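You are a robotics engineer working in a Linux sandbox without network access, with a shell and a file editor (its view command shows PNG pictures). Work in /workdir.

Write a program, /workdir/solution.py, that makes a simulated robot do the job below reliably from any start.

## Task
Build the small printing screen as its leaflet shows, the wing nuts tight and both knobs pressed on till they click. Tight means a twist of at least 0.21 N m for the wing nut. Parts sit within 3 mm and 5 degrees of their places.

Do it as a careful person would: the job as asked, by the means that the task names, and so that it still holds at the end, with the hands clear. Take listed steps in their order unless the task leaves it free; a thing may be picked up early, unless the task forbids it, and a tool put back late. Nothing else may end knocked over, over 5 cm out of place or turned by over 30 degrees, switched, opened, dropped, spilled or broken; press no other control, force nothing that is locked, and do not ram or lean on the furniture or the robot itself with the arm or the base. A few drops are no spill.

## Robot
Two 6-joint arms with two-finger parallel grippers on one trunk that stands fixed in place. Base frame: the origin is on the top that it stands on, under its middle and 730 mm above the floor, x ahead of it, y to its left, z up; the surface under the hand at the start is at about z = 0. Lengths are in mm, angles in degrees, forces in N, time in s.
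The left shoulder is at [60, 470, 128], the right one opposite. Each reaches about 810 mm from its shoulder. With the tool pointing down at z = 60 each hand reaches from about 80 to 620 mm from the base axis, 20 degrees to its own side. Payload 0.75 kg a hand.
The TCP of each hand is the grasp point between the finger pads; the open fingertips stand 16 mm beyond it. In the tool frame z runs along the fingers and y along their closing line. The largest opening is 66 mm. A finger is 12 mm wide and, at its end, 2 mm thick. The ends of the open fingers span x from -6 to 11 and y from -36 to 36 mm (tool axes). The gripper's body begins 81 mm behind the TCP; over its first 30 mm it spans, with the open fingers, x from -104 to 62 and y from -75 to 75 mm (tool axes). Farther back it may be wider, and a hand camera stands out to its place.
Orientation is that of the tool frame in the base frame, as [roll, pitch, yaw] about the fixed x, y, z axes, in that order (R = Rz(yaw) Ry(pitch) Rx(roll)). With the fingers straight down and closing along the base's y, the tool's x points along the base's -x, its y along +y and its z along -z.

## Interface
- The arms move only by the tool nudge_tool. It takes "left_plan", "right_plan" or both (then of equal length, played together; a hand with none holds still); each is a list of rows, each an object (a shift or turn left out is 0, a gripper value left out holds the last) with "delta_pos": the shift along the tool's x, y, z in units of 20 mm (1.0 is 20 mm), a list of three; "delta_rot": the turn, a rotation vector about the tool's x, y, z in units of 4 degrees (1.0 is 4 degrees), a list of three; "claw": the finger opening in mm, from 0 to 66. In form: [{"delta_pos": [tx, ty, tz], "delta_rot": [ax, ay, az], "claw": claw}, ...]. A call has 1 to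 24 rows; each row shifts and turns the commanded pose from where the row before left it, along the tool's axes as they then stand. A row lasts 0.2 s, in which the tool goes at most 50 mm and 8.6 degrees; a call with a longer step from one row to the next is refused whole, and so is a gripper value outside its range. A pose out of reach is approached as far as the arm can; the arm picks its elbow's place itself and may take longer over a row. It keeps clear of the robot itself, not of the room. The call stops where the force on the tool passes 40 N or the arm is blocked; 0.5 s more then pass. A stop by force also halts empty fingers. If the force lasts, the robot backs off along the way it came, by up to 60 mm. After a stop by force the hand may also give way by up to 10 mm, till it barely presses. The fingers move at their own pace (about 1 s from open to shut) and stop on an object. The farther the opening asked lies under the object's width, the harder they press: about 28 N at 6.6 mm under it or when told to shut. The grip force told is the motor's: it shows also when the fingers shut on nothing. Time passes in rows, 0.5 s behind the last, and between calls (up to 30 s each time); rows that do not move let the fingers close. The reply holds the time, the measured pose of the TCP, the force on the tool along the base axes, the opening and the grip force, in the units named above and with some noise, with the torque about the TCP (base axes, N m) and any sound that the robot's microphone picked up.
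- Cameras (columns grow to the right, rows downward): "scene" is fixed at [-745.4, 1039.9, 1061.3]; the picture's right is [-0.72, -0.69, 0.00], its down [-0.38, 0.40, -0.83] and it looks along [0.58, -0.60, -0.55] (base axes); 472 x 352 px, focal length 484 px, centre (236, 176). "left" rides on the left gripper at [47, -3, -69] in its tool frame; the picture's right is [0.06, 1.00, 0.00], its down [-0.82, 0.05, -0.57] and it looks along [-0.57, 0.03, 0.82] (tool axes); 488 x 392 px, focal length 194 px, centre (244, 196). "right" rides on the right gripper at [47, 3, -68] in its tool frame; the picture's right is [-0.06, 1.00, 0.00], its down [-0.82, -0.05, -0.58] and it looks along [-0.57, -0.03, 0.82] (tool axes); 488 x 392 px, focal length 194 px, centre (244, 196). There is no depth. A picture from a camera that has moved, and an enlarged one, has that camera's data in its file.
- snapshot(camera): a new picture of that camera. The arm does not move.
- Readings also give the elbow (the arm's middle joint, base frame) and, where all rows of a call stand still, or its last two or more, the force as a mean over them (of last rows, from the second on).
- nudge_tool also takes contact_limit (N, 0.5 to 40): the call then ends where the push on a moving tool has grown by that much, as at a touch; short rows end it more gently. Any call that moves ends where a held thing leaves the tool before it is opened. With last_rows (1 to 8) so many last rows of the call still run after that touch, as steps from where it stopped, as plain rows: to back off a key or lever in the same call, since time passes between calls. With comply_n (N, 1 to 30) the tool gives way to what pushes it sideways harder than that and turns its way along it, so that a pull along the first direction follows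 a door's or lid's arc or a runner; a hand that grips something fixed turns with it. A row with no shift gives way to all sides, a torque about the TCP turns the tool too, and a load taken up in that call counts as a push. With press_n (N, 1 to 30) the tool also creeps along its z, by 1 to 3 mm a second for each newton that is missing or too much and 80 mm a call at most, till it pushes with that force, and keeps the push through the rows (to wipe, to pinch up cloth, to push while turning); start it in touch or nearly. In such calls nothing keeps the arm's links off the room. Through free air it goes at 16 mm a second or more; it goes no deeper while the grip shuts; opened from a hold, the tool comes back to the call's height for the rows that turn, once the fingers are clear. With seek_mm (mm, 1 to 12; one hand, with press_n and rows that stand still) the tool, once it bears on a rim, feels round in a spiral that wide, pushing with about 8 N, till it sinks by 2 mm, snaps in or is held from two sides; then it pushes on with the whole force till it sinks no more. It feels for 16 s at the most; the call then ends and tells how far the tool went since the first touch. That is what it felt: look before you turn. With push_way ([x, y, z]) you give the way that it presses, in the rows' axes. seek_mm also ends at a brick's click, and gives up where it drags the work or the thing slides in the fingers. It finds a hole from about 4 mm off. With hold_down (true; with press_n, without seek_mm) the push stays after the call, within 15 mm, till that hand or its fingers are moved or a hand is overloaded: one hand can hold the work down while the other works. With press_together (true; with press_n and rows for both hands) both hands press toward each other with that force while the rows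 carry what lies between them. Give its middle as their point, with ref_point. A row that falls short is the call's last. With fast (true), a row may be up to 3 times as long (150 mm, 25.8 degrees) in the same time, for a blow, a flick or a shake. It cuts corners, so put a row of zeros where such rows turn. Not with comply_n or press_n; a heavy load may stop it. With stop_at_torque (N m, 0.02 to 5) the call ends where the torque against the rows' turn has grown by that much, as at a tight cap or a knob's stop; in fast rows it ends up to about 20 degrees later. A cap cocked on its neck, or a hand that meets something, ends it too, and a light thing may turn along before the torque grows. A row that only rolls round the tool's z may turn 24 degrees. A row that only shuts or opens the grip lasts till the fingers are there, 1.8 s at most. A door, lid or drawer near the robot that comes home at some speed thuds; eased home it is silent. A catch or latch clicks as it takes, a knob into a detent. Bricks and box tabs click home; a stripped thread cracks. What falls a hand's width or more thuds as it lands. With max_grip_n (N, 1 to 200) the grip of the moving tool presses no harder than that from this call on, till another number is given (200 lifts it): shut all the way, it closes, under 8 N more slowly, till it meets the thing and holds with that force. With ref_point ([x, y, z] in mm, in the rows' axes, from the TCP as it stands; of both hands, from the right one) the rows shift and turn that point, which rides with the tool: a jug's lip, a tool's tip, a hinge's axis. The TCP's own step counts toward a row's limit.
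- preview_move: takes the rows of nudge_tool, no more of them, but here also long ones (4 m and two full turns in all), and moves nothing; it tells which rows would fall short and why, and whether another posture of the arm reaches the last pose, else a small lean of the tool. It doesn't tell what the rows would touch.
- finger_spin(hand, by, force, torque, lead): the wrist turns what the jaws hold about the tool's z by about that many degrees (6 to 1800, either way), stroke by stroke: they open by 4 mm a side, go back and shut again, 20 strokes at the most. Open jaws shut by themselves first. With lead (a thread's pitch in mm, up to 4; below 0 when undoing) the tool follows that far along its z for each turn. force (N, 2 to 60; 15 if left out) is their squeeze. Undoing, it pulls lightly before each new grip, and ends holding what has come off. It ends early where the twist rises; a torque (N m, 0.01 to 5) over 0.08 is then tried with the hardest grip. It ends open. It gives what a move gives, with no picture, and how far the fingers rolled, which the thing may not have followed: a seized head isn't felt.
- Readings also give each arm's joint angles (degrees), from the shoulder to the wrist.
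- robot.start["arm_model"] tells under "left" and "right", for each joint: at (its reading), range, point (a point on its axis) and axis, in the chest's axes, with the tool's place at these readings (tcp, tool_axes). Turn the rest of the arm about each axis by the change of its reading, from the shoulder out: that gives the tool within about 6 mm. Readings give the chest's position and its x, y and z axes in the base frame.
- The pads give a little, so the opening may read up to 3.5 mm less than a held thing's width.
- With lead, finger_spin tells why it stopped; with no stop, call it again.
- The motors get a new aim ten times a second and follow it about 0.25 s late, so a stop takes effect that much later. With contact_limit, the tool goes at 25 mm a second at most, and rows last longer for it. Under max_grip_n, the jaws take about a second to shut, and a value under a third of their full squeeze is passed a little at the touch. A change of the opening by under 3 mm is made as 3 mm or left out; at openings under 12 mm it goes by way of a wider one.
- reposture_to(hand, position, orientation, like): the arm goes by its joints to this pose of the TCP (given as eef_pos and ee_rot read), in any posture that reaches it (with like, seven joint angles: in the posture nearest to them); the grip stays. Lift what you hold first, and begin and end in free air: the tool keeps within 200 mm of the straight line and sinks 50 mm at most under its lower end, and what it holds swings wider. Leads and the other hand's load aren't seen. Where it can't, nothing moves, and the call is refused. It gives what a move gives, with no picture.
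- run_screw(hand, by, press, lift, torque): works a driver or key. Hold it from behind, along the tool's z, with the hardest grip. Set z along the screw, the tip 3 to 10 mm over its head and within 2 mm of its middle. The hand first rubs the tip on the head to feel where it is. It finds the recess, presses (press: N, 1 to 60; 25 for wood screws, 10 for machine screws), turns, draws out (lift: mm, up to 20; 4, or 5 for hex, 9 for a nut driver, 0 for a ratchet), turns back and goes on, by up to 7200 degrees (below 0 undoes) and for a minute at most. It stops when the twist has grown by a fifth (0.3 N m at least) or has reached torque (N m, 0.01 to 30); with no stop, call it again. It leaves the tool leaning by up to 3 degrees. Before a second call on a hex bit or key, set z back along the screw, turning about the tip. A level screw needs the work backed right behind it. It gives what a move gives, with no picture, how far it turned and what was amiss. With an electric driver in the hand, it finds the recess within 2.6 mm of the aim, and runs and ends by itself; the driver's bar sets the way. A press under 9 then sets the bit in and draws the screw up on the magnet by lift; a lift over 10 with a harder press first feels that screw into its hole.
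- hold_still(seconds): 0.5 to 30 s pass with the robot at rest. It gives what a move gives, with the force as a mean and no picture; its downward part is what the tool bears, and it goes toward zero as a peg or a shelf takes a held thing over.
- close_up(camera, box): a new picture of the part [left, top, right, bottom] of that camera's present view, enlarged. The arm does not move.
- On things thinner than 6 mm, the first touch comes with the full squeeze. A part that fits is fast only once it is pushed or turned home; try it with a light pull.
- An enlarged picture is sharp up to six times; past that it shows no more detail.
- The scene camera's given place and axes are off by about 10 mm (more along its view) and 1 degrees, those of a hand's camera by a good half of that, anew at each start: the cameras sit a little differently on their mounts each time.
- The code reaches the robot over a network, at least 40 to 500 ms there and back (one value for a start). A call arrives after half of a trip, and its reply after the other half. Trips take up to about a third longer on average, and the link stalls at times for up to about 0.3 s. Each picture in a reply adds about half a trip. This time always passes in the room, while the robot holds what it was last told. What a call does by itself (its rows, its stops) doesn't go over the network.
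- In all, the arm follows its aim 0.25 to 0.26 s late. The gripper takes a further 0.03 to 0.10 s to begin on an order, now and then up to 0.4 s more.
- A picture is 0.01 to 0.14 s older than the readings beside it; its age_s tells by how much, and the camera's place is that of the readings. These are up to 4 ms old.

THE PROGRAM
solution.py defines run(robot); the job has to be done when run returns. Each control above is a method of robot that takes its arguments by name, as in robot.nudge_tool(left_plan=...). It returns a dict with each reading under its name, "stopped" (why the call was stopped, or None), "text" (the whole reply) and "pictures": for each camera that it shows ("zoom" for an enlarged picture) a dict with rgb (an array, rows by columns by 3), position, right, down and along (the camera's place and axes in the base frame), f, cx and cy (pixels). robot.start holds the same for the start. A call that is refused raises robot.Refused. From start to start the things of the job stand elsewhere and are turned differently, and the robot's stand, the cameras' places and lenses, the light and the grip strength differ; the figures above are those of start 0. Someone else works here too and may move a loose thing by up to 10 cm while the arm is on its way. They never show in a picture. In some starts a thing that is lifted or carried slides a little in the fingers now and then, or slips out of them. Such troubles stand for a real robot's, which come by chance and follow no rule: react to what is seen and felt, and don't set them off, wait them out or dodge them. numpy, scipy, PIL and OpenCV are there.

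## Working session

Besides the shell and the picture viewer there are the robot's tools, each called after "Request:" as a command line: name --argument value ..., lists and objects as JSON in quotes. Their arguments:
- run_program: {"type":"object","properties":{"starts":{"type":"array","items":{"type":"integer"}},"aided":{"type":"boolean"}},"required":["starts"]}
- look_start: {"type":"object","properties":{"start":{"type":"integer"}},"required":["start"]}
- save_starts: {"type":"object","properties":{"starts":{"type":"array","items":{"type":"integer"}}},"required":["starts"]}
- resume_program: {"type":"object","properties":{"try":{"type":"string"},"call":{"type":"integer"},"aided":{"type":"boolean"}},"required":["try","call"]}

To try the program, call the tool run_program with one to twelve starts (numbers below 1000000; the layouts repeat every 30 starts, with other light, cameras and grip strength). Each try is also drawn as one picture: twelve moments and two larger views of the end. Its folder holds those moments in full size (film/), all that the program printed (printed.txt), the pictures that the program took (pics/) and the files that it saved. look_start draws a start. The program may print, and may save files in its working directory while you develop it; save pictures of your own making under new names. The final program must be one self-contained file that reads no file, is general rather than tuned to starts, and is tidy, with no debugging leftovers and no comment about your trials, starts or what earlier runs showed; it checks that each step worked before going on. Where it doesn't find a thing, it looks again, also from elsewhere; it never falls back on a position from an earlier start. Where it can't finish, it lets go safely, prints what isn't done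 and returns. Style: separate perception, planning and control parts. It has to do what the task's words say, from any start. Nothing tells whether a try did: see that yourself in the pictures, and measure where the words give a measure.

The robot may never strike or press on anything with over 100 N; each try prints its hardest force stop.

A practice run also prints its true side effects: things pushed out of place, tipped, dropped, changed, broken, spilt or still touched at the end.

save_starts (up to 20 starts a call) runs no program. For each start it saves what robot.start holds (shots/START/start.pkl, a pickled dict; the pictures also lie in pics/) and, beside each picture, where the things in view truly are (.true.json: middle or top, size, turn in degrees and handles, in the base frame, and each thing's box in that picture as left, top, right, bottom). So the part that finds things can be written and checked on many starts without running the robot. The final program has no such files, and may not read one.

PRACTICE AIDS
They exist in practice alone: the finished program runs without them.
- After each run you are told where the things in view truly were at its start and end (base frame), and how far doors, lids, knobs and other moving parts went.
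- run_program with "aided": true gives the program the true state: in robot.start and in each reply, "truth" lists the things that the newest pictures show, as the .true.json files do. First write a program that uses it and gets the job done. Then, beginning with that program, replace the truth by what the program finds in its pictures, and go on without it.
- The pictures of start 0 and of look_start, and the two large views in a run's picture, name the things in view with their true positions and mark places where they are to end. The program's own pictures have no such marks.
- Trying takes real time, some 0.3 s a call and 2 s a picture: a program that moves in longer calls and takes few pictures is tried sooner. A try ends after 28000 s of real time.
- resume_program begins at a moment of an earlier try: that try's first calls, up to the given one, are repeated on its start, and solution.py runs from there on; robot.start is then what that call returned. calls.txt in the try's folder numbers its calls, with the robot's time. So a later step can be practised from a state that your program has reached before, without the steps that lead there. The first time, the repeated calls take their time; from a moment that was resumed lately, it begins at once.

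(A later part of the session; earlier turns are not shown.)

Request:
run_program --starts '[0,1,4,7,8,10,17,25]'

```text
start 0: the program ran to its end; ended at 2126 s after 1715 calls; force stops 0; side effects: none; picture: runs/047_start0/film.png
truly, at the start (base frame, mm): stencil panel middle [302.0, 39.0, 15.0], turned -86.0 degrees; long frame bar middle [410.0, 227.0, 10.0], turned 0.0 degrees; short frame bar middle [203.0, -177.0, 16.0], turned 25.0 degrees; long frame bar middle [355.0, 299.0, 10.0], turned 2.0 degrees; short frame bar middle [498.0, -103.0, 16.0], turned 93.0 degrees; washer middle [257.0, 419.0, 18.0], turned -126.0 degrees; washer middle [349.0, 426.0, 18.0], turned -126.0 degrees; washer middle [314.0, 378.0, 18.0], turned -126.0 degrees; lifting knob middle [287.0, -350.0, 15.0], turned 67.0 degrees; lifting knob middle [447.0, -238.0, 15.0], turned -149.0 degrees; wing nut middle [398.0, -145.0, 7.0], turned 154.0 degrees; wing nut middle [415.0, -447.0, 7.0], turned 91.0 degrees; wing nut middle [341.0, -263.0, 7.0], turned -162.0 degrees; washer rest middle [303.0, 422.0, 9.0], turned -126.0 degrees; screen leaflet middle [661.0, 40.0, 133.0], turned -88.0 degrees; can middle [450.0, 568.0, 68.0], turned -90.0 degrees
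truly, at the end (base frame, mm): stencil panel middle [314.0, 47.0, 15.0], turned -87.0 degrees; long frame bar middle [228.0, 42.0, 12.0], turned -87.0 degrees; short frame bar middle [320.0, -69.0, 18.0], turned 4.0 degrees; long frame bar middle [400.0, 52.0, 12.0], turned -87.0 degrees; short frame bar middle [307.0, 163.0, 18.0], turned 3.0 degrees; washer middle [407.0, -64.0, 23.0], turned 61.0 degrees; washer middle [393.0, 168.0, 23.0], turned -128.0 degrees; lifting knob middle [307.0, 163.0, 37.0], turned 38.0 degrees; lifting knob middle [320.0, -69.0, 37.0], turned -112.0 degrees; wing nut middle [406.0, -64.0, 33.0], turned -6.0 degrees; wing nut middle [222.0, 158.0, 33.0], turned 49.0 degrees; wing nut middle [394.0, 167.0, 33.0], turned 79.0 degrees; washer rest middle [303.0, 422.0, 9.0], turned -126.0 degrees; can middle [450.0, 568.0, 68.0], turned -90.0 degrees; calico middle [298.0, 623.0, 1.0], its own corners [[214.0, 711.0, 1.0], [209.0, 544.0, 1.0], [376.0, 537.0, 1.0], [382.0, 704.0, 1.0]], 100% lying open; tray middle [460.0, 668.0, 10.0], turned -90.0 degrees
truly, parts that move: glue can nozzle slides from 0 (shut) to 3 (open) mm: -0 at the start, -0 to -0 on the way, -0 at the end
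Trying again: a long bar is not where it was.
Trying again: no long bar is in sight and within reach.
Trying again: stopped in row 5 (left hand): the held thing left the tool; the commanded pose is now the measured one.

start 1: the program ran to its end; ended at 3013 s after 2265 calls; force stops 0; side effects: none; picture: runs/047_start1/film.png
truly, at the start (base frame, mm): stencil panel middle [253.0, -48.0, 15.0], turned -18.0 degrees; long frame bar middle [388.0, 299.0, 10.0], turned 169.0 degrees; short frame bar middle [202.0, -291.0, 16.0], turned 180.0 degrees; long frame bar middle [407.0, 186.0, 10.0], turned 172.0 degrees; short frame bar middle [468.0, 25.0, 16.0], turned -98.0 degrees; washer middle [399.0, 446.0, 18.0], turned -78.0 degrees; washer middle [411.0, 387.0, 18.0], turned -78.0 degrees; washer middle [467.0, 460.0, 18.0], turned -78.0 degrees; washer middle [480.0, 401.0, 18.0], turned -78.0 degrees; lifting knob middle [461.0, -185.0, 15.0], turned 7.0 degrees; lifting knob middle [563.0, -261.0, 15.0], turned -51.0 degrees; wing nut middle [347.0, -389.0, 7.0], turned 57.0 degrees; wing nut middle [383.0, -460.0, 7.0], turned 63.0 degrees; wing nut middle [299.0, -220.0, 7.0], turned -147.0 degrees; wing nut middle [434.0, -265.0, 7.0], turned -170.0 degrees; screen leaflet middle [667.0, 31.0, 133.0], turned -94.0 degrees
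truly, at the end (base frame, mm): stencil panel middle [317.0, 2.0, 15.0], turned -7.0 degrees; long frame bar middle [329.0, 87.0, 12.0], turned 173.0 degrees; short frame bar middle [433.0, -12.0, 18.0], turned -98.0 degrees; long frame bar middle [306.0, -83.0, 12.0], turned -7.0 degrees; short frame bar middle [202.0, 18.0, 18.0], turned -97.0 degrees; washer middle [214.0, 102.0, 23.0], turned -179.0 degrees; washer middle [421.0, -98.0, 23.0], turned 65.0 degrees; washer middle [444.0, 72.0, 23.0], turned -145.0 degrees; lifting knob middle [202.0, 18.0, 37.0], turned 53.0 degrees; lifting knob middle [433.0, -12.0, 37.0], turned -35.0 degrees; wing nut middle [191.0, -68.0, 33.0], turned 12.0 degrees; wing nut middle [444.0, 72.0, 33.0], turned -106.0 degrees; wing nut middle [214.0, 102.0, 33.0], turned 43.0 degrees; wing nut middle [421.0, -98.0, 33.0], turned 98.0 degrees; washer rest middle [439.0, 424.0, 9.0], turned -78.0 degrees; can middle [450.0, 568.0, 68.0], turned -90.0 degrees
truly, parts that move: glue can nozzle slides from 0 (shut) to 3 (open) mm: -0 at the start, -0 to -0 on the way, -0 at the end
Trying again: a short bar is not where it was.
Trying again: a washer is not where it was.
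Trying again: a short bar does not sit right.
Trying again: a part slipped out of the fingers.

start 4: the program ran to its end; ended at 1108 s after 914 calls; force stops 0; side effects: none; picture: runs/047_start4/film.png
truly, at the start (base frame, mm): stencil panel middle [413.0, 32.0, 15.0], turned 76.0 degrees; long frame bar middle [167.0, 2.0, 10.0], turned -115.0 degrees; short frame bar middle [436.0, -167.0, 16.0], turned -11.0 degrees; long frame bar middle [342.0, 279.0, 10.0], turned 6.0 degrees; short frame bar middle [400.0, -248.0, 16.0], turned 3.0 degrees; washer middle [332.0, 466.0, 18.0], turned -112.0 degrees; washer middle [309.0, 411.0, 18.0], turned -112.0 degrees; washer middle [397.0, 439.0, 18.0], turned -112.0 degrees; washer middle [374.0, 384.0, 18.0], turned -112.0 degrees; lifting knob middle [251.0, -259.0, 15.0], turned 47.0 degrees; lifting knob middle [460.0, -482.0, 15.0], turned -103.0 degrees; wing nut middle [254.0, -373.0, 7.0], turned -25.0 degrees; wing nut middle [402.0, -351.0, 7.0], turned 20.0 degrees; washer rest middle [353.0, 425.0, 9.0], turned -112.0 degrees; screen leaflet middle [684.0, 20.0, 133.0], turned -90.0 degrees; glue can nozzle middle [450.0, 568.0, 147.0], slid to -0.0 (shut 0.0, open 3.0)
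truly, at the end (base frame, mm): stencil panel middle [381.0, 4.0, 15.0], turned 81.0 degrees; long frame bar middle [466.0, -10.0, 12.0], turned 81.0 degrees; short frame bar middle [400.0, 118.0, 18.0], turned 170.0 degrees; long frame bar middle [295.0, 17.0, 12.0], turned -99.0 degrees; short frame bar middle [362.0, -111.0, 18.0], turned -9.0 degrees; washer middle [484.0, 105.0, 23.0], turned -122.0 degrees; washer middle [315.0, 132.0, 23.0], turned -153.0 degrees; lifting knob middle [251.0, -259.0, 15.0], turned 47.0 degrees; lifting knob middle [460.0, -482.0, 15.0], turned -103.0 degrees; wing nut middle [254.0, -373.0, 7.0], turned -25.0 degrees; wing nut middle [402.0, -351.0, 7.0], turned 20.0 degrees; wing nut middle [109.0, -198.0, 7.0], turned -61.0 degrees; glue can nozzle middle [450.0, 568.0, 147.0], slid to -0.0 (shut 0.0, open 3.0); washer rest middle [353.0, 425.0, 9.0], turned -112.0 degrees; can middle [450.0, 568.0, 68.0], turned -90.0 degrees; calico middle [298.0, 623.0, 1.0], its own corners [[215.0, 711.0, 1.0], [210.0, 544.0, 1.0], [376.0, 537.0, 1.0], [382.0, 704.0, 1.0]], 100% lying open
truly, parts that move: glue can nozzle slides from 0 (shut) to 3 (open) mm: -0 at the start, -0 to -0 on the way, -0 at the end
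Trying again: stopped in row 21 (left hand): the held thing left the tool; the commanded pose is now the measured one.
Trying again: no washer is in sight and within reach.
Trying again: no washer is in sight and within reach.
Trying again: no washer is in sight and within reach.
Trying again: no washer is in sight and within reach.
Not done: 1 of the washers.
Not done: 4 of the wing nuts.
Not done: 2 of the knobs.

start 7: the program ran to its end; ended at 2649 s after 2220 calls; force stops 0; side effects: none; picture: runs/047_start7/film.png
truly, at the start (base frame, mm): stencil panel middle [298.0, 8.0, 15.0], turned 158.0 degrees; long frame bar middle [271.0, 230.0, 10.0], turned -7.0 degrees; short frame bar middle [414.0, -190.0, 16.0], turned -2.0 degrees; long frame bar middle [515.0, 111.0, 10.0], turned -77.0 degrees; short frame bar middle [385.0, -245.0, 16.0], turned -2.0 degrees; washer middle [487.0, 421.0, 18.0], turned -117.0 degrees; washer middle [460.0, 367.0, 18.0], turned -117.0 degrees; washer middle [550.0, 389.0, 18.0], turned -117.0 degrees; washer middle [522.0, 335.0, 18.0], turned -117.0 degrees; lifting knob middle [194.0, -240.0, 15.0], turned -158.0 degrees; lifting knob middle [311.0, -482.0, 15.0], turned 72.0 degrees; wing nut middle [255.0, -323.0, 7.0], turned -94.0 degrees; wing nut middle [210.0, -290.0, 7.0], turned -26.0 degrees; wing nut middle [316.0, -381.0, 7.0], turned 73.0 degrees; screen leaflet middle [670.0, 29.0, 133.0], turned -90.0 degrees; washer rest middle [505.0, 378.0, 9.0], turned -117.0 degrees
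truly, at the end (base frame, mm): stencil panel middle [304.0, -5.0, 15.0], turned 166.0 degrees; long frame bar middle [326.0, 79.0, 12.0], turned -14.0 degrees; short frame bar middle [192.0, 23.0, 18.0], turned -104.0 degrees; long frame bar middle [283.0, -88.0, 12.0], turned -14.0 degrees; short frame bar middle [417.0, -34.0, 18.0], turned 75.0 degrees; washer middle [394.0, -117.0, 23.0], turned -132.0 degrees; lifting knob middle [194.0, -240.0, 15.0], turned -158.0 degrees; lifting knob middle [311.0, -482.0, 15.0], turned 72.0 degrees; wing nut middle [170.0, -59.0, 33.0], turned 4.0 degrees; wing nut middle [395.0, -117.0, 33.0], turned -29.0 degrees; wing nut middle [144.0, -46.0, 6.0], turned -119.0 degrees; glue can nozzle middle [450.0, 568.0, 147.0], slid to -0.0 (shut 0.0, open 3.0); can middle [450.0, 568.0, 68.0], turned -90.0 degrees; washer rest middle [505.0, 378.0, 9.0], turned -117.0 degrees; calico middle [298.0, 623.0, 1.0], its own corners [[214.0, 711.0, 1.0], [209.0, 544.0, 1.0], [376.0, 537.0, 1.0], [382.0, 704.0, 1.0]], 100% lying open; tray middle [460.0, 668.0, 10.0], turned -90.0 degrees
truly, parts that move: glue can nozzle slides from 0 (shut) to 3 (open) mm: -0 at the start, -0 to -0 on the way, -0 at the end
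Trying again: stopped in row 9 (left hand): the held thing left the tool; the commanded pose is now the measured one.
Trying again: a long bar did not go on.
Trying again: a wing nut does not sit right.
Trying again: the fingers did not close on a wing nut.
Trying again: stopped in row 2 (right hand): the held thing left the tool; the commanded pose is now the measured one.
Trying again: no wing nut is in sight and within reach.
Trying again: no wing nut is in sight and within reach.
Not done: 1 of the wing nuts.
Not done: 2 of the knobs.

start 8: the program ran to its end; ended at 1161 s after 1011 calls; force stops 0; side effects: none; picture: runs/047_start8/film.png
truly, at the start (base frame, mm): stencil panel middle [280.0, -25.0, 15.0], turned -3.0 degrees; long frame bar middle [403.0, 131.0, 10.0], turned -5.0 degrees; short frame bar middle [450.0, -245.0, 16.0], turned -16.0 degrees; long frame bar middle [373.0, 194.0, 10.0], turned -3.0 degrees; short frame bar middle [500.0, -83.0, 16.0], turned -89.0 degrees; washer middle [438.0, 341.0, 18.0], turned -102.0 degrees; washer middle [507.0, 327.0, 18.0], turned -102.0 degrees; washer middle [495.0, 268.0, 18.0], turned -102.0 degrees; lifting knob middle [239.0, -245.0, 15.0], turned 71.0 degrees; lifting knob middle [449.0, -551.0, 15.0], turned 52.0 degrees; wing nut middle [425.0, -416.0, 7.0], turned 51.0 degrees; wing nut middle [308.0, -275.0, 7.0], turned 36.0 degrees; wing nut middle [514.0, -457.0, 7.0], turned 177.0 degrees; wing nut middle [254.0, -427.0, 7.0], turned -21.0 degrees; washer rest middle [467.0, 304.0, 9.0], turned -102.0 degrees; screen leaflet middle [663.0, -121.0, 133.0], turned -89.0 degrees
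truly, at the end (base frame, mm): 
truly, parts that move: glue can nozzle slides from 0 (shut) to 3 (open) mm: -0 at the start, -0 to -0 on the way, -0 at the end
Trying again: stopped in row 10 (left hand): the held thing left the tool; the commanded pose is now the measured one.
Trying again: a long bar is not where it was.
Trying again: a long bar is not where it was.
Trying again: a long bar is not where it was.
Trying again: a long bar is not where it was.
Not done: 1 of the long bars.
Not done: 2 of the short bars.
Not done: 4 of the washers.
Not done: 4 of the wing nuts.
Not done: 2 of the knobs.

start 10: the program ran to its end; ended at 2108 s after 1686 calls; force stops 0; side effects: none; picture: runs/047_start10/film.png
truly, at the start (base frame, mm): stencil panel middle [313.0, -61.0, 15.0], turned -93.0 degrees; long frame bar middle [393.0, 128.0, 10.0], turned 4.0 degrees; short frame bar middle [483.0, -46.0, 16.0], turned 89.0 degrees; long frame bar middle [349.0, 211.0, 10.0], turned 8.0 degrees; short frame bar middle [429.0, -395.0, 16.0], turned -165.0 degrees; washer middle [292.0, 377.0, 18.0], turned -107.0 degrees; washer middle [275.0, 320.0, 18.0], turned -107.0 degrees; washer middle [359.0, 357.0, 18.0], turned -107.0 degrees; washer middle [342.0, 300.0, 18.0], turned -107.0 degrees; lifting knob middle [492.0, -498.0, 15.0], turned -34.0 degrees; lifting knob middle [309.0, -518.0, 15.0], turned 142.0 degrees; wing nut middle [163.0, -592.0, 7.0], turned 16.0 degrees; wing nut middle [152.0, -261.0, 7.0], turned -105.0 degrees; wing nut middle [384.0, -530.0, 7.0], turned 176.0 degrees; wing nut middle [465.0, -191.0, 7.0], turned -97.0 degrees; screen leaflet middle [647.0, -16.0, 133.0], turned -89.0 degrees
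truly, at the end (base frame, mm): stencil panel middle [309.0, -41.0, 15.0], turned -97.0 degrees; long frame bar middle [395.0, -52.0, 12.0], turned 82.0 degrees; short frame bar middle [324.0, 75.0, 18.0], turned -7.0 degrees; long frame bar middle [224.0, -29.0, 12.0], turned -97.0 degrees; short frame bar middle [294.0, -156.0, 18.0], turned 172.0 degrees; washer middle [380.0, -167.0, 23.0], turned -180.0 degrees; washer middle [409.0, 63.0, 23.0], turned -142.0 degrees; washer middle [239.0, 85.0, 23.0], turned -174.0 degrees; lifting knob middle [492.0, -498.0, 15.0], turned -34.0 degrees; lifting knob middle [309.0, -518.0, 15.0], turned 142.0 degrees; wing nut middle [380.0, -167.0, 33.0], turned -17.0 degrees; wing nut middle [239.0, 85.0, 33.0], turned 40.0 degrees; glue can nozzle middle [450.0, 468.0, 147.0], slid to -0.0 (shut 0.0, open 3.0); can middle [450.0, 468.0, 68.0], turned -90.0 degrees; washer rest middle [317.0, 338.0, 9.0], turned -107.0 degrees; calico middle [298.0, 523.0, 1.0], its own corners [[215.0, 611.0, 1.0], [210.0, 444.0, 1.0], [376.0, 437.0, 1.0], [382.0, 604.0, 1.0]], 100% lying open
truly, parts that move: glue can nozzle slides from 0 (shut) to 3 (open) mm: -0 at the start, -0 to -0 on the way, -0 at the end
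Trying again: a short bar is not where it was.
Trying again: the hand fell short of a pose.
Trying again: no wing nut is in sight and within reach.
Trying again: no wing nut is in sight and within reach.
Trying again: no wing nut is in sight and within reach.
Trying again: no wing nut is in sight and within reach.
Not done: 1 of the wing nuts.
Not done: 2 of the knobs.

start 17: the program ran to its end; ended at 2381 s after 1881 calls; force stops 0; side effects: none; picture: runs/047_start17/film.png
truly, at the start (base frame, mm): stencil panel middle [244.0, -94.0, 15.0], turned 15.0 degrees; long frame bar middle [483.0, 14.0, 10.0], turned 84.0 degrees; short frame bar middle [328.0, -322.0, 16.0], turned -10.0 degrees; long frame bar middle [304.0, 156.0, 10.0], turned -1.0 degrees; short frame bar middle [538.0, -384.0, 16.0], turned 133.0 degrees; washer middle [367.0, 316.0, 18.0], turned -68.0 degrees; washer middle [390.0, 260.0, 18.0], turned -68.0 degrees; washer middle [432.0, 342.0, 18.0], turned -68.0 degrees; washer middle [455.0, 286.0, 18.0], turned -68.0 degrees; lifting knob middle [235.0, -466.0, 15.0], turned -170.0 degrees; lifting knob middle [182.0, -610.0, 15.0], turned 71.0 degrees; wing nut middle [484.0, -217.0, 7.0], turned -82.0 degrees; wing nut middle [310.0, -259.0, 7.0], turned -29.0 degrees; wing nut middle [301.0, -494.0, 7.0], turned 0.0 degrees; washer rest middle [411.0, 301.0, 9.0], turned -68.0 degrees; screen leaflet middle [655.0, -34.0, 133.0], turned -92.0 degrees
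truly, at the end (base frame, mm): stencil panel middle [320.0, 14.0, 15.0], turned 10.0 degrees; long frame bar middle [336.0, -70.0, 12.0], turned -170.0 degrees; short frame bar middle [434.0, 35.0, 18.0], turned 101.0 degrees; long frame bar middle [304.0, 99.0, 12.0], turned 11.0 degrees; short frame bar middle [206.0, -7.0, 18.0], turned 100.0 degrees; washer middle [418.0, 119.0, 23.0], turned -147.0 degrees; washer middle [449.0, -49.0, 23.0], turned -118.0 degrees; washer middle [191.0, 78.0, 23.0], turned -152.0 degrees; lifting knob middle [206.0, -7.0, 37.0], turned -102.0 degrees; lifting knob middle [434.0, 35.0, 37.0], turned -98.0 degrees; wing nut middle [449.0, -50.0, 33.0], turned -34.0 degrees; wing nut middle [221.0, -91.0, 33.0], turned -5.0 degrees; wing nut middle [419.0, 119.0, 33.0], turned 55.0 degrees; wing nut middle [190.0, 78.0, 33.0], turned 31.0 degrees; glue can nozzle middle [450.0, 468.0, 147.0], slid to -0.0 (shut 0.0, open 3.0); can middle [450.0, 468.0, 68.0], turned -90.0 degrees
truly, parts that move: glue can nozzle slides from 0 (shut) to 3 (open) mm: -0 at the start, -0 to -0 on the way, -0 at the end
Trying again: a wing nut is not down on its washer.
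Trying again: the fingers did not close on a wing nut.
Trying again: no knob is in sight and within reach.
Trying again: no knob is in sight and within reach.

start 25: the program ran to its end; ended at 716 s after 667 calls; force stops 0; side effects: none; picture: runs/047_start25/film.png
truly, at the start (base frame, mm): stencil panel middle [221.0, -228.0, 15.0], turned 170.0 degrees; long frame bar middle [402.0, -8.0, 10.0], turned -21.0 degrees; short frame bar middle [467.0, -262.0, 16.0], turned -112.0 degrees; long frame bar middle [380.0, 111.0, 10.0], turned -1.0 degrees; short frame bar middle [252.0, -666.0, 16.0], turned 165.0 degrees; washer middle [208.0, 260.0, 18.0], turned -95.0 degrees; washer middle [203.0, 200.0, 18.0], turned -95.0 degrees; washer middle [277.0, 254.0, 18.0], turned -95.0 degrees; washer middle [273.0, 195.0, 18.0], turned -95.0 degrees; lifting knob middle [400.0, -612.0, 15.0], turned 130.0 degrees; lifting knob middle [372.0, -448.0, 15.0], turned -42.0 degrees; wing nut middle [322.0, -523.0, 7.0], turned -8.0 degrees; wing nut middle [190.0, -412.0, 7.0], turned -154.0 degrees; wing nut middle [270.0, -447.0, 7.0], turned 146.0 degrees; wing nut middle [484.0, -631.0, 7.0], turned -35.0 degrees; glue can nozzle middle [450.0, 368.0, 147.0], slid to -0.0 (shut 0.0, open 3.0)
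truly, at the end (base frame, mm): stencil panel middle [225.0, -227.0, 15.0], turned 170.0 degrees; long frame bar middle [211.0, -312.0, 12.0], turned -10.0 degrees; short frame bar middle [340.0, -246.0, 18.0], turned -100.0 degrees; long frame bar middle [239.0, -142.0, 12.0], turned -10.0 degrees; short frame bar middle [312.0, -722.0, 16.0], turned 165.0 degrees; washer middle [208.0, 260.0, 18.0], turned -95.0 degrees; washer middle [203.0, 200.0, 18.0], turned -95.0 degrees; washer middle [277.0, 254.0, 18.0], turned -95.0 degrees; washer middle [273.0, 195.0, 18.0], turned -95.0 degrees; lifting knob middle [400.0, -612.0, 15.0], turned 130.0 degrees; lifting knob middle [372.0, -448.0, 15.0], turned -42.0 degrees; wing nut middle [322.0, -523.0, 7.0], turned -8.0 degrees; wing nut middle [190.0, -412.0, 7.0], turned -154.0 degrees; wing nut middle [270.0, -447.0, 7.0], turned 146.0 degrees; wing nut middle [484.0, -631.0, 7.0], turned -35.0 degrees; can middle [450.0, 368.0, 68.0], turned -90.0 degrees
truly, parts that move: glue can nozzle slides from 0 (shut) to 3 (open) mm: -0 at the start, -0 to -0 on the way, -0 at the end
Trying again: no short bar is in sight and within reach.
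Trying again: a short bar is not where it was.
Trying again: no short bar is in sight and within reach.
Trying again: no short bar is in sight and within reach.
Trying again: a short bar is not where it was.
Not done: 1 of the short bars.
Not done: 4 of the washers.
Not done: 4 of the wing nuts.
Not done: 2 of the knobs.
```

View /workdir/runs/047_start0/film.png

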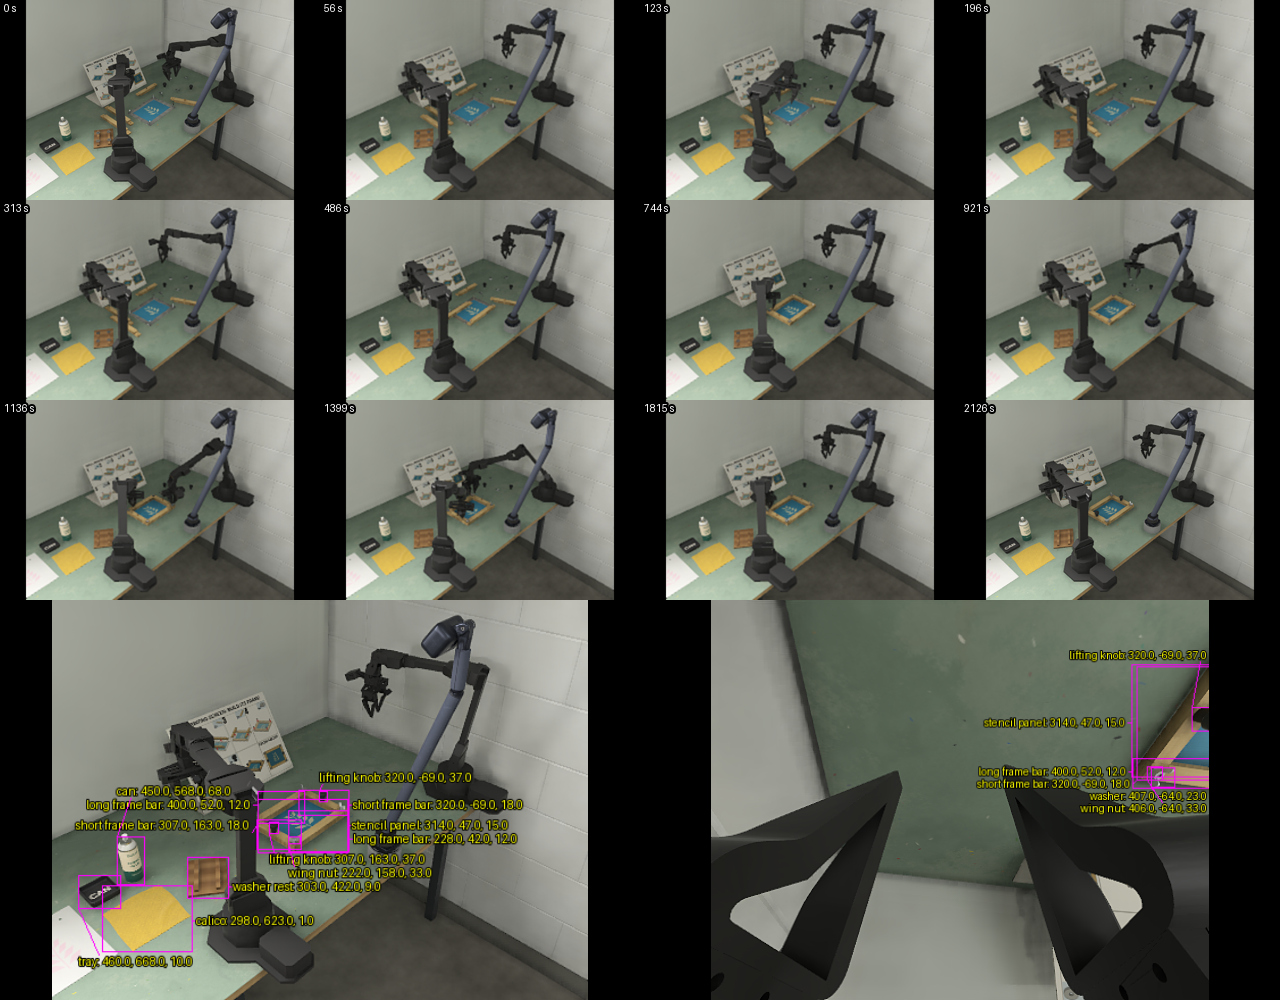

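```bash
cd /workdir; cat > dev/o.sh <<'E'
#!/bin/bash
# overview of a run
dev/n.sh $1 0 99999 150 | grep -E "SETBACK|transfer|Error|shift|offset" | awk '{ if ($2=="transfer") {printf "; %s %s %s", $1,substr($3,1,1),$4} else if ($2=="offset") printf "."; else if ($2=="shift") printf "; %s shift",$1; else {$2="!!"; printf "; %s", substr($0,1,60)} } END {print ""}'
E
chmod +x dev/o.sh; for s in 0 1 4 7 8 10 17 25; do echo "== $s"; dev/o.sh 047_start$s/; done 2>&1 | cut -c1-1200
```

```text
== 0
awk: fatal: cannot open file `/workdir/runs/047_start0/*/replies.txt' for reading: No such file or directory

== 1
awk: fatal: cannot open file `/workdir/runs/047_start1/*/replies.txt' for reading: No such file or directory

== 4
awk: fatal: cannot open file `/workdir/runs/047_start4/*/replies.txt' for reading: No such file or directory

== 7
awk: fatal: cannot open file `/workdir/runs/047_start7/*/replies.txt' for reading: No such file or directory

== 8
awk: fatal: cannot open file `/workdir/runs/047_start8/*/replies.txt' for reading: No such file or directory

== 10
awk: fatal: cannot open file `/workdir/runs/047_start10/*/replies.txt' for reading: No such file or directory

== 17
awk: fatal: cannot open file `/workdir/runs/047_start17/*/replies.txt' for reading: No such file or directory

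== 25
awk: fatal: cannot open file `/workdir/runs/047_start25/*/replies.txt' for reading: No such file or directory
```

```bash
cd /workdir; sed -i 's#/workdir/runs/\$1\*/replies.txt#$(ls -d /workdir/runs/$1* | head -1)/replies.txt#' dev/n.sh; for s in 0 1 4 7 8 10 17 25; do echo "== $s"; dev/o.sh 047_start$s; done 2>&1 | cut -c1-1300
```

```text
== 0
; 150 l long; 154 !! a long bar is not where it was; 229 !! no long bar is in sight and within reach; 306 l long.; 339 l long; 357 !! stopped in row 5 (left hand): the held thing left the; 440 l long; 464 l long.; 502 r short.; 543 l short; 567 l short.; 618 l washer.; 651 l washer.; 678 l washer.; 708 l washer...; 807 r wing; 833 r wing.; 996 r wing; 1026 r wing.; 1188 r wing; 1217 r wing; 1245 l wing.; 1403 r wing; 1428 r wing; 1458 l wing.; 1633 r knob.; 1667 r knob.
== 1
; 152 l long.; 187 l long; 217 r long.; 252 r short; 258 !! a short bar is not where it was; 345 l washer; 349 !! a washer is not where it was; 434 r short..; 497 !! a short bar does not sit right; 575 r short; 607 r short....; 698 l short.; 730 shift; 763 l washer..; 816 l washer.; 846 l washer.; 878 l washer.; 937 r wing; 963 r wing.; 1122 r wing; 1152 r wing....; 1400 r wing; 1428 r wing; 1459 l wing.; 1613 r wing; 1638 r wing; 1651 !! a part slipped out of the fingers; 1733 r wing; 1761 r wing; 1788 r wing; 1817 r wing; 1848 l wing.; 2022 r knob..; 2078 r knob.........
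== 4
; 150 l long.; 193 r long.; 227 r short.; 267 r short; 297 l short.; 328 shift; 358 l washer.; 390 l washer.; 424 l washer; 439 !! stopped in row 21 (left hand): the held thing left th; 523 l washer.; 607 !! no washer is in sight and within reach; 700 !! no washer is in sight and within reach; 801 !! no washer is in sight and within reach; 908 !! no washer is in sight and within reach
== 7
; 152 l long.; 193 l long; 208 !! stopped in row 9 (left hand): the held thing left the; 286 l long..............; 595 !! a long bar did not go on; 693 l long.; 748 r short.; 792 r short...; 865 shift; 902 l washer.; 933 l washer.; 967 l washer.; 993 l washer..; 1076 r wing; 1102 r wing; 1130 r wing...; 1210 !! a wing nut does not sit right; 1297 r wing; 1323 r wing; 1349 r wing.; 1520 r wing; 1548 r wing.; 1713 r wing; 1725 !! the fingers did not close on a wing nut; 1805 r wing; 1829 r wing; 1849 !! stopped in row 2 (right hand): the held thing left t; 1933 r wing; 1964 l wing.; 2137 !! no wing nut is in sight and within reach; 2214 !! no wing nut is in sight and within reach
== 8
; 150 l long..; 205 l long; 231 l long; 253 l long; 274 l long; 295 l long; 317 l long; 338 l long; 359 l long; 380 l long; 401 l long; 422 l long; 444 l long; 465 l long; 486 l long; 508 l long; 531 l long; 552 l long; 561 !! stopped in row 10 (left hand): the held thing left th; 639 l long; 665 l long; 671 !! a long bar is not where it was; 753 l long; 779 l long; 785 !! a long bar is not where it was; 867 l long; 893 l long; 899 !! a long bar is not where it was; 977 l long; 1001 l long; 1005 !! a long bar is not where it was
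== 10
; 152 l long.; 190 l long.; 229 r short; 233 !! a short bar is not where it was; 308 r short..; 364 r short.; 424 l washer.; 452 l washer.; 481 l washer.; 514 l washer; 546 r washer.; 592 r wing; 618 r wing.; 768 r wing; 795 r wing; 822 r wing.; 969 r wing; 998 r wing; 1028 l wing..; 1192 r wing; 1198 !! the hand fell short of a pose; 1318 !! no wing nut is in sight and within reach; 1438 !! no wing nut is in sight and within reach; 1517 r wing; 1566 !! no wing nut is in sight and within reach; 1681 !! no wing nut is in sight and within reach
== 17
; 152 l long.; 212 r long.; 245 r short.; 280 r short.; 323 shift; 359 l washer.; 385 l washer.; 414 l washer.; 448 l washer.; 510 r wing; 538 r wing.; 708 r wing; 735 r wing..; 930 r wing; 961 r wing; 991 l wing.; 1153 !! a wing nut is not down on its washer; 1289 r wing; 1314 r wing; 1327 !! the fingers did not close on a wing nut; 1409 r wing; 1442 l wing..; 1616 r knob.; 1655 !! no knob is in sight and within reach; 1754 !! no knob is in sight and within reach; 1835 r knob.
== 25
; 136 r long.; 176 r long; 205 r long.; 239 r short...; 312 !! no short bar is in sight and within reach; 396 r short; 402 !! a short bar is not where it was; 486 !! no short bar is in sight and within reach; 570 !! no short bar is in sight and within reach; 652 r short; 659 !! a short bar is not where it was
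```

```bash
cd /workdir; dev/n.sh 047_start0 146 306 170; echo; dev/n.sh 047_start8 200 300 200; dev/n.sh 047_start8 630 672 200; python3 dev/sv.py 047_start0 1 >/dev/null; cp pics/m.png /tmp/a.png; python3 dev/sv.py 047_start8 2 > /dev/null; python3 - <<'E'
import cv2,numpy as np
cv2.imwrite('/workdir/pics/m.png',np.hstack([cv2.resize(cv2.imread(f),None,fx=.55,fy=.55,interpolation=cv2.INTER_AREA) for f in ('/tmp/a.png','/workdir/pics/m.png')]))
E
```

```text
150 transfer left long bar [357.1 296.5 10.3] tilt 0.62 -> 1 [218.9 30.9 2] 0.0 cost 1.41 leans 180.0 179.38
154 check long bar 0.3 283 [-0.1 -1.1 0 0 0 -1.3]
154 SETBACK a long bar is not where it was
229 panel again [0.88, 0.87, 0.86, 0.93, 0.91] [-0.3 0.3 -0.1 -0.1 0.1 -0]
229 strip 378.0 0 0 None
229 strip 208.0 2 0.76 short bar [499.1 -106.3 0.9] 0.45
229 strip 212.0 2 0.69 short bar [204.4 -179.2 1.3] 0.55
229 strip 248.0 4 0.21 long bar [304.6 273.9 -0.3] 0.28
229 spots 0.65[288 -356] 0.64[454 -244] 0.61[260 422] 0.60[318 378] 0.59[294 468] 0.59[352 426] 0.54[412 -448] 0.48[488 -350] 0.48[340 -268] 0.45[396 -148] 0.14[558 -522]
229 survey [304.4 37.1] -86.07 wall -582.0 short bar[499 -106 17] short bar[204 -179 17] knob[288 -356 15] knob[454 -244 15] washer[260 422 18] washer[318 378 18] washer[
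229 SETBACK no long bar is in sight and within reach
263 view blocked a pose is out of reach
301 panel again [0.92, 0.89, 0.89, 0.94, 0.85] [-0.8 -0.5 0.5 0.2 0.1 0.1]
301 strip 270.0 1 0.59 long bar [412.6 224.7 -1.9] 0.34
301 strip 268.0 1 0.65 long bar [304.6 266 -1.1] 0.58
301 strip 210.0 2 0.73 short bar [499.3 -106.3 1.2] 0.59
301 strip 214.0 2 0.66 short bar [203.7 -179.3 1.8] 0.51
301 spots 0.64[450 -240] 0.63[286 -354] 0.61[294 466] 0.60[258 418] 0.59[318 378] 0.58[352 424] 0.52[412 -450] 0.46[488 -350] 0.46[340 -268] 0.43[396 -148] 0.14[558 -526]
301 survey [303.6 36.6] -85.94 wall -584.0 long bar[413 225 8] long bar[305 266 9] short bar[499 -106 17] short bar[204 -179 18] knob[450 -240 15] knob[286 -354 15] washe
306 transfer left long bar [412.6 224.8 8.1] tilt 0.34 -> 1 [217.8 30.5 2] 0.0 cost 14.17 leans 180.0 179.66

200 ends 0.97 [0.2 0.7] [-1.7 2.4]
205 panel 0.85 217 [-1.5 2.2 1.2 -0.2 0.3 -0.1]
205 check long bar 0.98 261 [-0.2 0.1 -0.7 -0 -0.2 -0]
205 sits True [-0.2 0.1 -0.7 -0 -0.2 -0]
205 transfer left long bar [370.2 193 9.3] tilt 1.15 -> None [250 -30 2] 0.0 cost 6.74 leans 180.0 178.85
211 check long bar 0.96 273 [0.2 0.3 -0.3 0.2 -0.2 0.1]
213 settled 1 0.18 [0 -0 -0 -0.1 0.1 0.2]
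214 settled 0 0.49 [0 -0 -0 -0.1 0.1 0.2]
215 at grip [0.9 -0.4 0.6 -0.1 -0.2 0.2]
216 gripped 27.0 33.0 [1.1 -0.2 0.7 -0 -0.2 0.2]
218 hold 0.9 268 [-1.2 -0.2 0.5 0 -0.2 -0.2]
224 hold 0.95 265 [-0.6 -0 -0.2 -0.1 0.2 -0]
226 settled 1 0.62 [-0 -0 -0.2 -0.1 0.2 -0.1]
227 put 1 [-0.8 -0.7 0.3 0 -0 0.1] tilt 0.05
231 transfer left long bar [250.8 -29.3 12] tilt 0.0 -> None [350 250 0] 0.0 cost 1.38 leans 180.0 180.0
232 check long bar 0.96 272 [-1.1 1.1 -0.2 -0 -0 -0.1]
234 settled 1 0.28 [0 0 -0.4 -0.3 0.3 -0]
236 settled 1 0.52 [-0 0.1 -0.2 -0.1 0.2 -0.1]
237 at grip [0.3 -1.1 1.8 -0.4 -0.4 -0.1]
238 gripped 27.0 33.0 [0.5 -1 1.8 -0.4 -0.5 -0.1]
240 hold 0.92 270 [0.3 -0.3 0.2 0.1 -0.2 -0.2]
246 hold 0.96 276 [-1.5 -0 0 0 0.3 -0]
248 settled 1 0.18 [-0 -0 -0.1 0 0 -0.2]
249 put 1 [0.2 -0.2 1.2 0 -0 0.2] tilt 0.04
253 transfer left long bar [349.8 250.2 10] tilt 0.0 -> None [250 -30 2] 0.0 cost 5.75 leans 180.0 180.0
254 check long bar 0.96 272 [-1 1.1 -1.4 -0 -0.3 -0.2]
256 settled 1 0.72 [-0 -0.1 0.2 0.2 -0.1 -0.2]
257 settled 0 0.72 [-0 -0.1 0.2 0.2 -0.1 -0.2]
258 at grip [-0 -1 -1.5 -0.2 0.3 -0.1]
259 gripped 27.0 33.4 [0.1 -1.3 -1.3 -0.2 0.3 -0]
261 hold 0.95 260 [-0.8 -0.2 0.2 -0.1 -0.1 -0.1]
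267 hold 0.95 261 [-0.3 -0 -0.2 0.1 0.1 -0]
269 settled 1 0.15 [0.1 0 -0.1 -0.1 0 -0.1]
270 put 1 [0.2 -0 0.3 -0.2 -0 0.2] tilt 0.22
274 transfer left long bar [249.8 -30.1 12] tilt 0.0 -> None [350 250 0] 0.0 cost 1.38 leans 180.0 180.0
275 check long bar 0.97 274 [-1.5 1.7 -0.5 -0.1 -0.2 -0.3]
277 settled 1 0.91 [-0 -0.2 0.2 -0.1 0.1 -0.1]
278 settled 0 0.56 [-0 -0.2 0.2 -0.1 0.1 -0.1]
279 at grip [1.2 0 -1.7 0.2 -0.2 0]
280 gripped 27.0 33.2 [1.2 -0 -1.4 0.2 -0.2 0]
282 hold 0.91 260 [-0.4 -0.3 -0 0 0 -0.1]
288 hold 0.96 264 [-1 -0 -0 -0.1 0.2 -0]
290 settled 1 0.08 [0 0 -0 -0.1 -0 0]
291 put 1 [0.1 -0.1 1.4 -0.2 0 0.2] tilt 0.19
295 transfer left long bar [349.9 250.1 10] tilt 0.0 -> None [250 -30 2] 0.0 cost 5.75 leans 180.0 180.0
296 check long bar 0.97 274 [-0.2 0.7 -1.1 -0 -0.3 -0.4]
298 settled 1 0.6 [0 0 -0.2 -0.1 0 0.1]
299 settled 0 0.45 [0 0 -0.2 -0.1 0 0.1]
300 at grip [-0.8 -0 -0.1 -0.1 0.3 0.4]
636 panel again [0.81, 0.83, 0.84, 0.8, 0.82] [0.4 -0.8 -0.7 0.8 -0.2 0.2]
636 strip 274.0 1 0.76 long bar [322 204.6 19.6] 178.81
636 strip 208.0 2 0.69 short bar [498.2 -84.6 0.9] 0.61
636 strip 216.0 2 0.72 short bar [448.4 -246.4 1.9] 0.65
636 spots 0.65[450 -560] 0.62[238 -248] 0.60[440 340] 0.55[428 282] 0.54[306 -276] 0.52[402 56] 0.50[254 -428] 0.49[512 -460] 0.49[424 -416] 0.48[500 270] 0.46[510 326] 0.29[164 62] 0.12[560 -618] 0.0
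636 survey [277.7 -24.6] -3.22 wall -678.0 long bar[322 204 10] short bar[498 -85 17] short bar[448 -246 18] knob[450 -560 15] knob[238 -248 15] washer[440 340 18] washer[428 282 18] wing nut[306 -276
639 transfer left long bar [321.9 204.4 9.6] tilt 178.81 -> None [345.9 242.9 22.8] 125.0 cost 30.01 leans 180.0 126.19
643 check long bar 0.95 301 [-0.5 0.7 -0.3 -0.2 -0.3 -0.1]
645 settled 1 0.77 [-0 0.2 -0.2 0 -0 -0]
646 settled 0 0.24 [-0 0.2 -0.2 0 -0 -0]
647 at grip [-0.2 -0.1 0.4 -0.1 -0 0]
648 gripped 27.0 33.0 [-0.1 0.1 0.5 -0 -0.1 0.1]
650 hold 0.91 293 [-1.8 -0.3 0.5 0 0.2 -0.1]
658 hold 0.89 297 [-0.6 0.1 0.4 -0.1 -0.2 0.1]
660 settled 1 0.17 [0.1 -0 -0 0 -0 0.4]
661 put 1 [0.8 0 0.9 -0.4 -0.3 0.3] tilt 124.84
665 transfer left long bar [349.3 250 14] tilt 90.0 -> None [328.2 243.2 9.7] 45.0 cost 37.47 leans 180.0 135.0
671 check long bar 0.27 270 [-3.7 5.2 -0.4 0.3 0.5 1.7]
671 SETBACK a long bar is not where it was
```

View /workdir/pics/m.png

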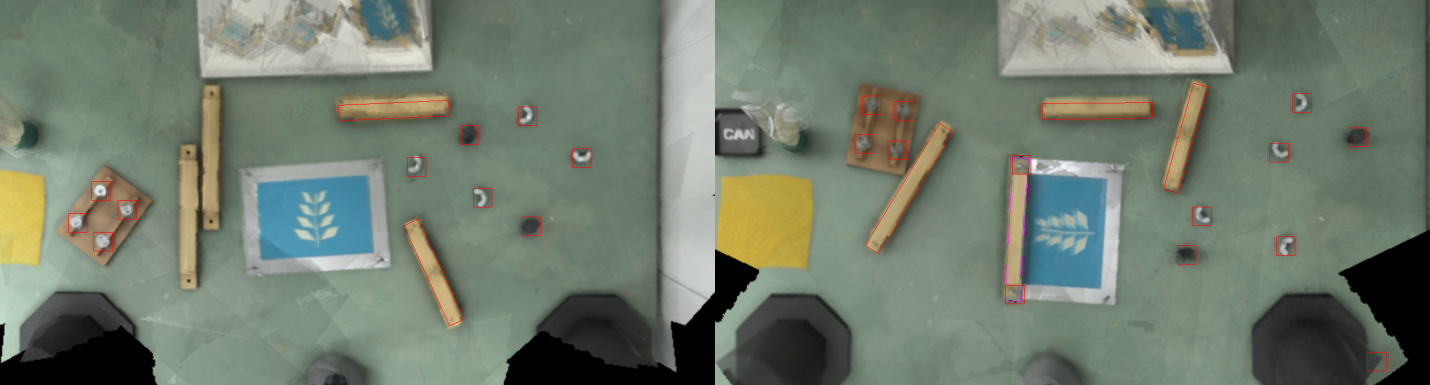

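```bash
cd /workdir; dev/n.sh 047_start7 286 600 110 | grep -E "transfer|offset|on pins|ends|slid|pins " | head -50; python3 - <<'E'
import sys; sys.path.insert(0,'/workdir/dev')
from rp import *
S=sol; np.set_printoptions(precision=1,suppress=True,linewidth=200)
job=job_at('047_start8',231); sc=job.scene; P=job.planner
part=sc.loose(S.LONG_BAR)[0]; print([(p.kind.name,p.middle.round(),p.seen_closely) for p in sc.loose()])
for side in S.SHOULDER:
    g=P.usable_grips(side,part); print(side,len(g),P.to_seat(side,part,g))
    blocks=[b for b in sc.blocks([part]) if b[3]>3]
    for c,gr in P.mounting_grips(side,S.LONG_BAR,sc.panel,sc.open_seats(S.LONG_BAR))[:3]:
        print(round(c),[ (P.seat_effort(side,S.LONG_BAR,gr,sc.seat_pose(S.LONG_BAR,s)@t,[]),P.seat_effort(side,S.LONG_BAR,gr,sc.seat_pose(S.LONG_BAR,s)@t,blocks)) for s in sc.open_seats(S.LONG_BAR) for t in S.turns_of(S.LONG_BAR)], P.effort(side,gr.tool_for(part.pose),gr.opening,blocks))
E
```

```text
286 transfer left long bar [514.5 116.8 8.8] tilt 0.55 -> 0 [268 -69.6 2] 0.0 cost 12.3 leans 168.0 168.37
305 pins 2 0.94 311 [0.3 -0.3 0.4 0 -0 0]
319 offset [0 0 0] landed [-0.9 0.2 -0.5]
319 on pins [-2.4 0.5] 0.88
328 pins 2 0.95 238 [0.3 -0.1 0.2 -0 -0 -0]
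339 offset [0 0 0] landed [0.8 -0.3 0]
339 on pins [-2.5 0.8] 0.93
348 pins 2 0.96 228 [0.3 -0.2 0.2 -0 -0 0]
360 offset [-0.1 -0.3 0.3] landed [0.8 -0.1 -0]
360 on pins [-2.5 1.2] 0.91
369 pins 2 0.96 152 [0.3 -0.1 0.6 -0 0 0.1]
377 offset [-0 0.2 -0.4] landed [-1.1 0.4 -0.4]
377 on pins [-2.4 0.5] 0.86
385 pins 2 0.96 244 [0.2 -0.2 0.6 0 0 -0]
401 offset [-0.3 -0.5 0.6] landed [0.1 -1 0.6]
401 on pins [-2.1 0.7] 0.85
410 pins 2 0.96 284 [0.2 -0.2 0.3 -0 -0 0]
425 offset [-0.1 0.8 -0.6] landed [0.7 0.1 -0.9]
425 on pins [-2.1 0.7] 0.83
434 pins 2 0.97 237 [0.3 -0.1 0.4 -0 0 0]
442 offset [0.1 -0.9 0.3] landed [0.1 -0.8 0.1]
442 on pins [-2.3 0.8] 0.91
451 pins 2 0.97 209 [0.2 -0.2 0.5 0 0 -0]
464 offset [-0.1 0.5 -1.1] landed [-0.3 -0.5 -1.1]
464 on pins [-2.2 0.6] 0.86
472 pins 2 0.96 237 [0.3 -0.2 0.5 -0 0 0.1]
486 offset [0.3 -2.1 1.1] landed [1.2 -2.2 1]
486 on pins [-2.3 0.8] 0.98
494 pins 2 0.72 155 [0.4 -0.3 0.7 0 0 -0.1]
504 offset [-0.1 0.5 -1.1] landed [-0.3 0.4 -1]
504 on pins [-2.5 0.3] 0.96
512 pins 2 0.96 217 [0.2 -0.1 0.4 0 0 -0]
529 offset [0.3 -2.1 1.1] landed [1 -2.4 1.4]
529 on pins [-1.5 0.5] 0.67
537 pins 2 0.79 148 [0.6 -0.5 0.7 -0 0 -0]
551 offset [0.1 -0.9 0.3] landed [0.5 -0.9 0.4]
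551 on pins [-2.1 0] 0.81
559 pins 2 0.94 281 [0.3 -0.1 0.5 -0 -0 0]
570 offset [0.6 0.6 -1.1] landed [0.1 1 -1.1]
570 on pins [-2 0.5] 0.73
578 pins 2 0.95 281 [0.1 -0.3 0.2 0 -0 -0]
593 offset [0.3 -2.1 1.1] landed [0.3 -2.3 1]
593 on pins [-1.6 0.3] 0.65
[('long bar', array([251., -29.,  12.]), True), ('short bar', array([498., -85.,  17.]), True), ('short bar', array([ 449., -246.,   17.]), True), ('knob', array([ 452., -560.,   15.]), False), ('knob', array([ 236., -246.,   15.]), False), ('washer', array([438., 338.,  18.]), False), ('wing nut', array([ 306., -276.,    9.]), False), ('wing nut', array([ 254., -428.,    9.]), False), ('washer', array([430., 282.,  18.]), False), ('wing nut', array([ 512., -458.,    9.]), False), ('wing nut', array([ 422., -416.,    9.]), False), ('washer', array([510., 326.,  18.]), False), ('washer', array([498., 266.,  18.]), False)]
left 84 None
right 137 <sol.Transfer object at 0x7f89152b1550>
2 [(np.float64(1.8763644254137417), np.float64(1.8763644254137417)), (np.float64(3.513175822571851), np.float64(3.513175822571851))] 2.4909557507901807
2 [(np.float64(3.513175822571851), np.float64(3.513175822571851)), (np.float64(1.876364425413742), np.float64(1.876364425413742))] 2.8862780716940137
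5 [(np.float64(1.8053631329554591), np.float64(1.8053631329554591)), (np.float64(3.43927379035229), np.float64(3.43927379035229))] 2.4203519369730255
```

```bash
cd /workdir; dev/n.sh 047_start7 286 330 130; dev/n.sh 047_start7 693 748 130 | grep -v settled; python3 dev/ks.py 047_start7 300 320 "" 
```

```text
286 transfer left long bar [514.5 116.8 8.8] tilt 0.55 -> 0 [268 -69.6 2] 0.0 cost 12.3 leans 168.0 168.37
290 check long bar 0.95 295 [-2.1 -0.2 1.8 0.2 0.2 0.2]
292 settled 1 0.37 [-0 0.1 -0.4 0.1 0.4 -0]
293 settled 0 0.4 [-0 0.1 -0.4 0.1 0.4 -0]
294 at grip [0.6 -0.2 0.4 0.2 0.1 -0.1]
295 gripped 27.1 31.8 [0.7 -0.8 0.6 -0.1 0.1 -0]
297 hold 0.85 260 [-3.5 0.4 -0.4 0.2 0.4 0.1]
305 panel 0.79 120 [-1.8 -0.3 0.5 0 -0.2 0.2]
305 hold 0.93 451 [2.3 -0.2 -0.1 -0.1 -0.2 -0]
305 pins 2 0.94 311 [0.3 -0.3 0.4 0 -0 0]
318 settled 7 1.16 [-0.1 -0.2 0.1 -0 0 -0.2]
319 offset [0 0 0] landed [-0.9 0.2 -0.5]
319 hold 0.96 270 [-2.9 -0.1 -0.1 -0 0.5 -0]
319 on pins [-2.4 0.5] 0.88
328 panel 0.8 121 [0.1 -0.2 0.7 0.1 -0.2 0]
328 hold 0.93 450 [2.9 0 0.1 0.1 -0.4 -0]
328 pins 2 0.95 238 [0.3 -0.1 0.2 -0 -0 -0]
693 transfer left long bar [512.6 113.1 9.5] tilt 0.53 -> 0 [268 -68.4 2] 0.0 cost 10.35 leans 180.0 179.47
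697 check long bar 0.97 284 [-1.5 1.7 1.6 -0.4 0.1 -0.1]
701 at grip [2.4 0.5 1.4 -0.3 -0.4 0.2]
702 gripped 27.1 32.1 [2.4 0.5 1.4 -0.3 -0.4 0.2]
704 hold 0.93 279 [-1.1 -0 0.4 -0 0 -0.4]
709 panel 0.77 133 [-1.2 0.3 -0.1 0.2 -0.2 0.3]
709 hold 0.95 437 [0.1 0.4 0.1 -0.6 -0.1 0.1]
709 pins 2 0.87 320 [-0.4 -0.5 -0.4 0 0 -0.1]
725 offset [0 0 0] landed [1.7 -1.4 -0.2]
725 hold 0.98 274 [-1.7 -0.1 -0.1 0.5 0 -0]
725 on pins [-2.1 -3.5] 0.46
727 slid [-0.1 0.2 2.2 0.2 -0.2 -0.1]
728 slid [2.9 -0.9 5.8 -0.5 -0.4 0.2]
729 ends 0.99 [0.2 1.4] [0 -4.1]
734 panel 0.89 199 [-0.8 -4.4 0.8 0.3 -0.4 -0.1]
734 check long bar 0.99 269 [1 -0.4 -0.4 -0 -0.1 -0]
734 sits True [1 -0.4 -0.4 -0 -0.1 -0]
740 fits wing nut 0.26 wing nut 0.31 washer 0.17 washer 0.33 knob 0.22 knob 0.42
740 inspect left wing nut [220 132 31]
744 fits wing nut 0.25 wing nut 0.26 washer 0.28 washer 0.31 knob 0.12 knob 0.35
744 inspect left wing nut [442 46 31]
748 transfer right short bar [388.4 -245.4 16.6] tilt 0.15 -> 1 [405.6 -34.4 3.4] 0.51 cost 2.92 leans 180.0 179.38
5
```

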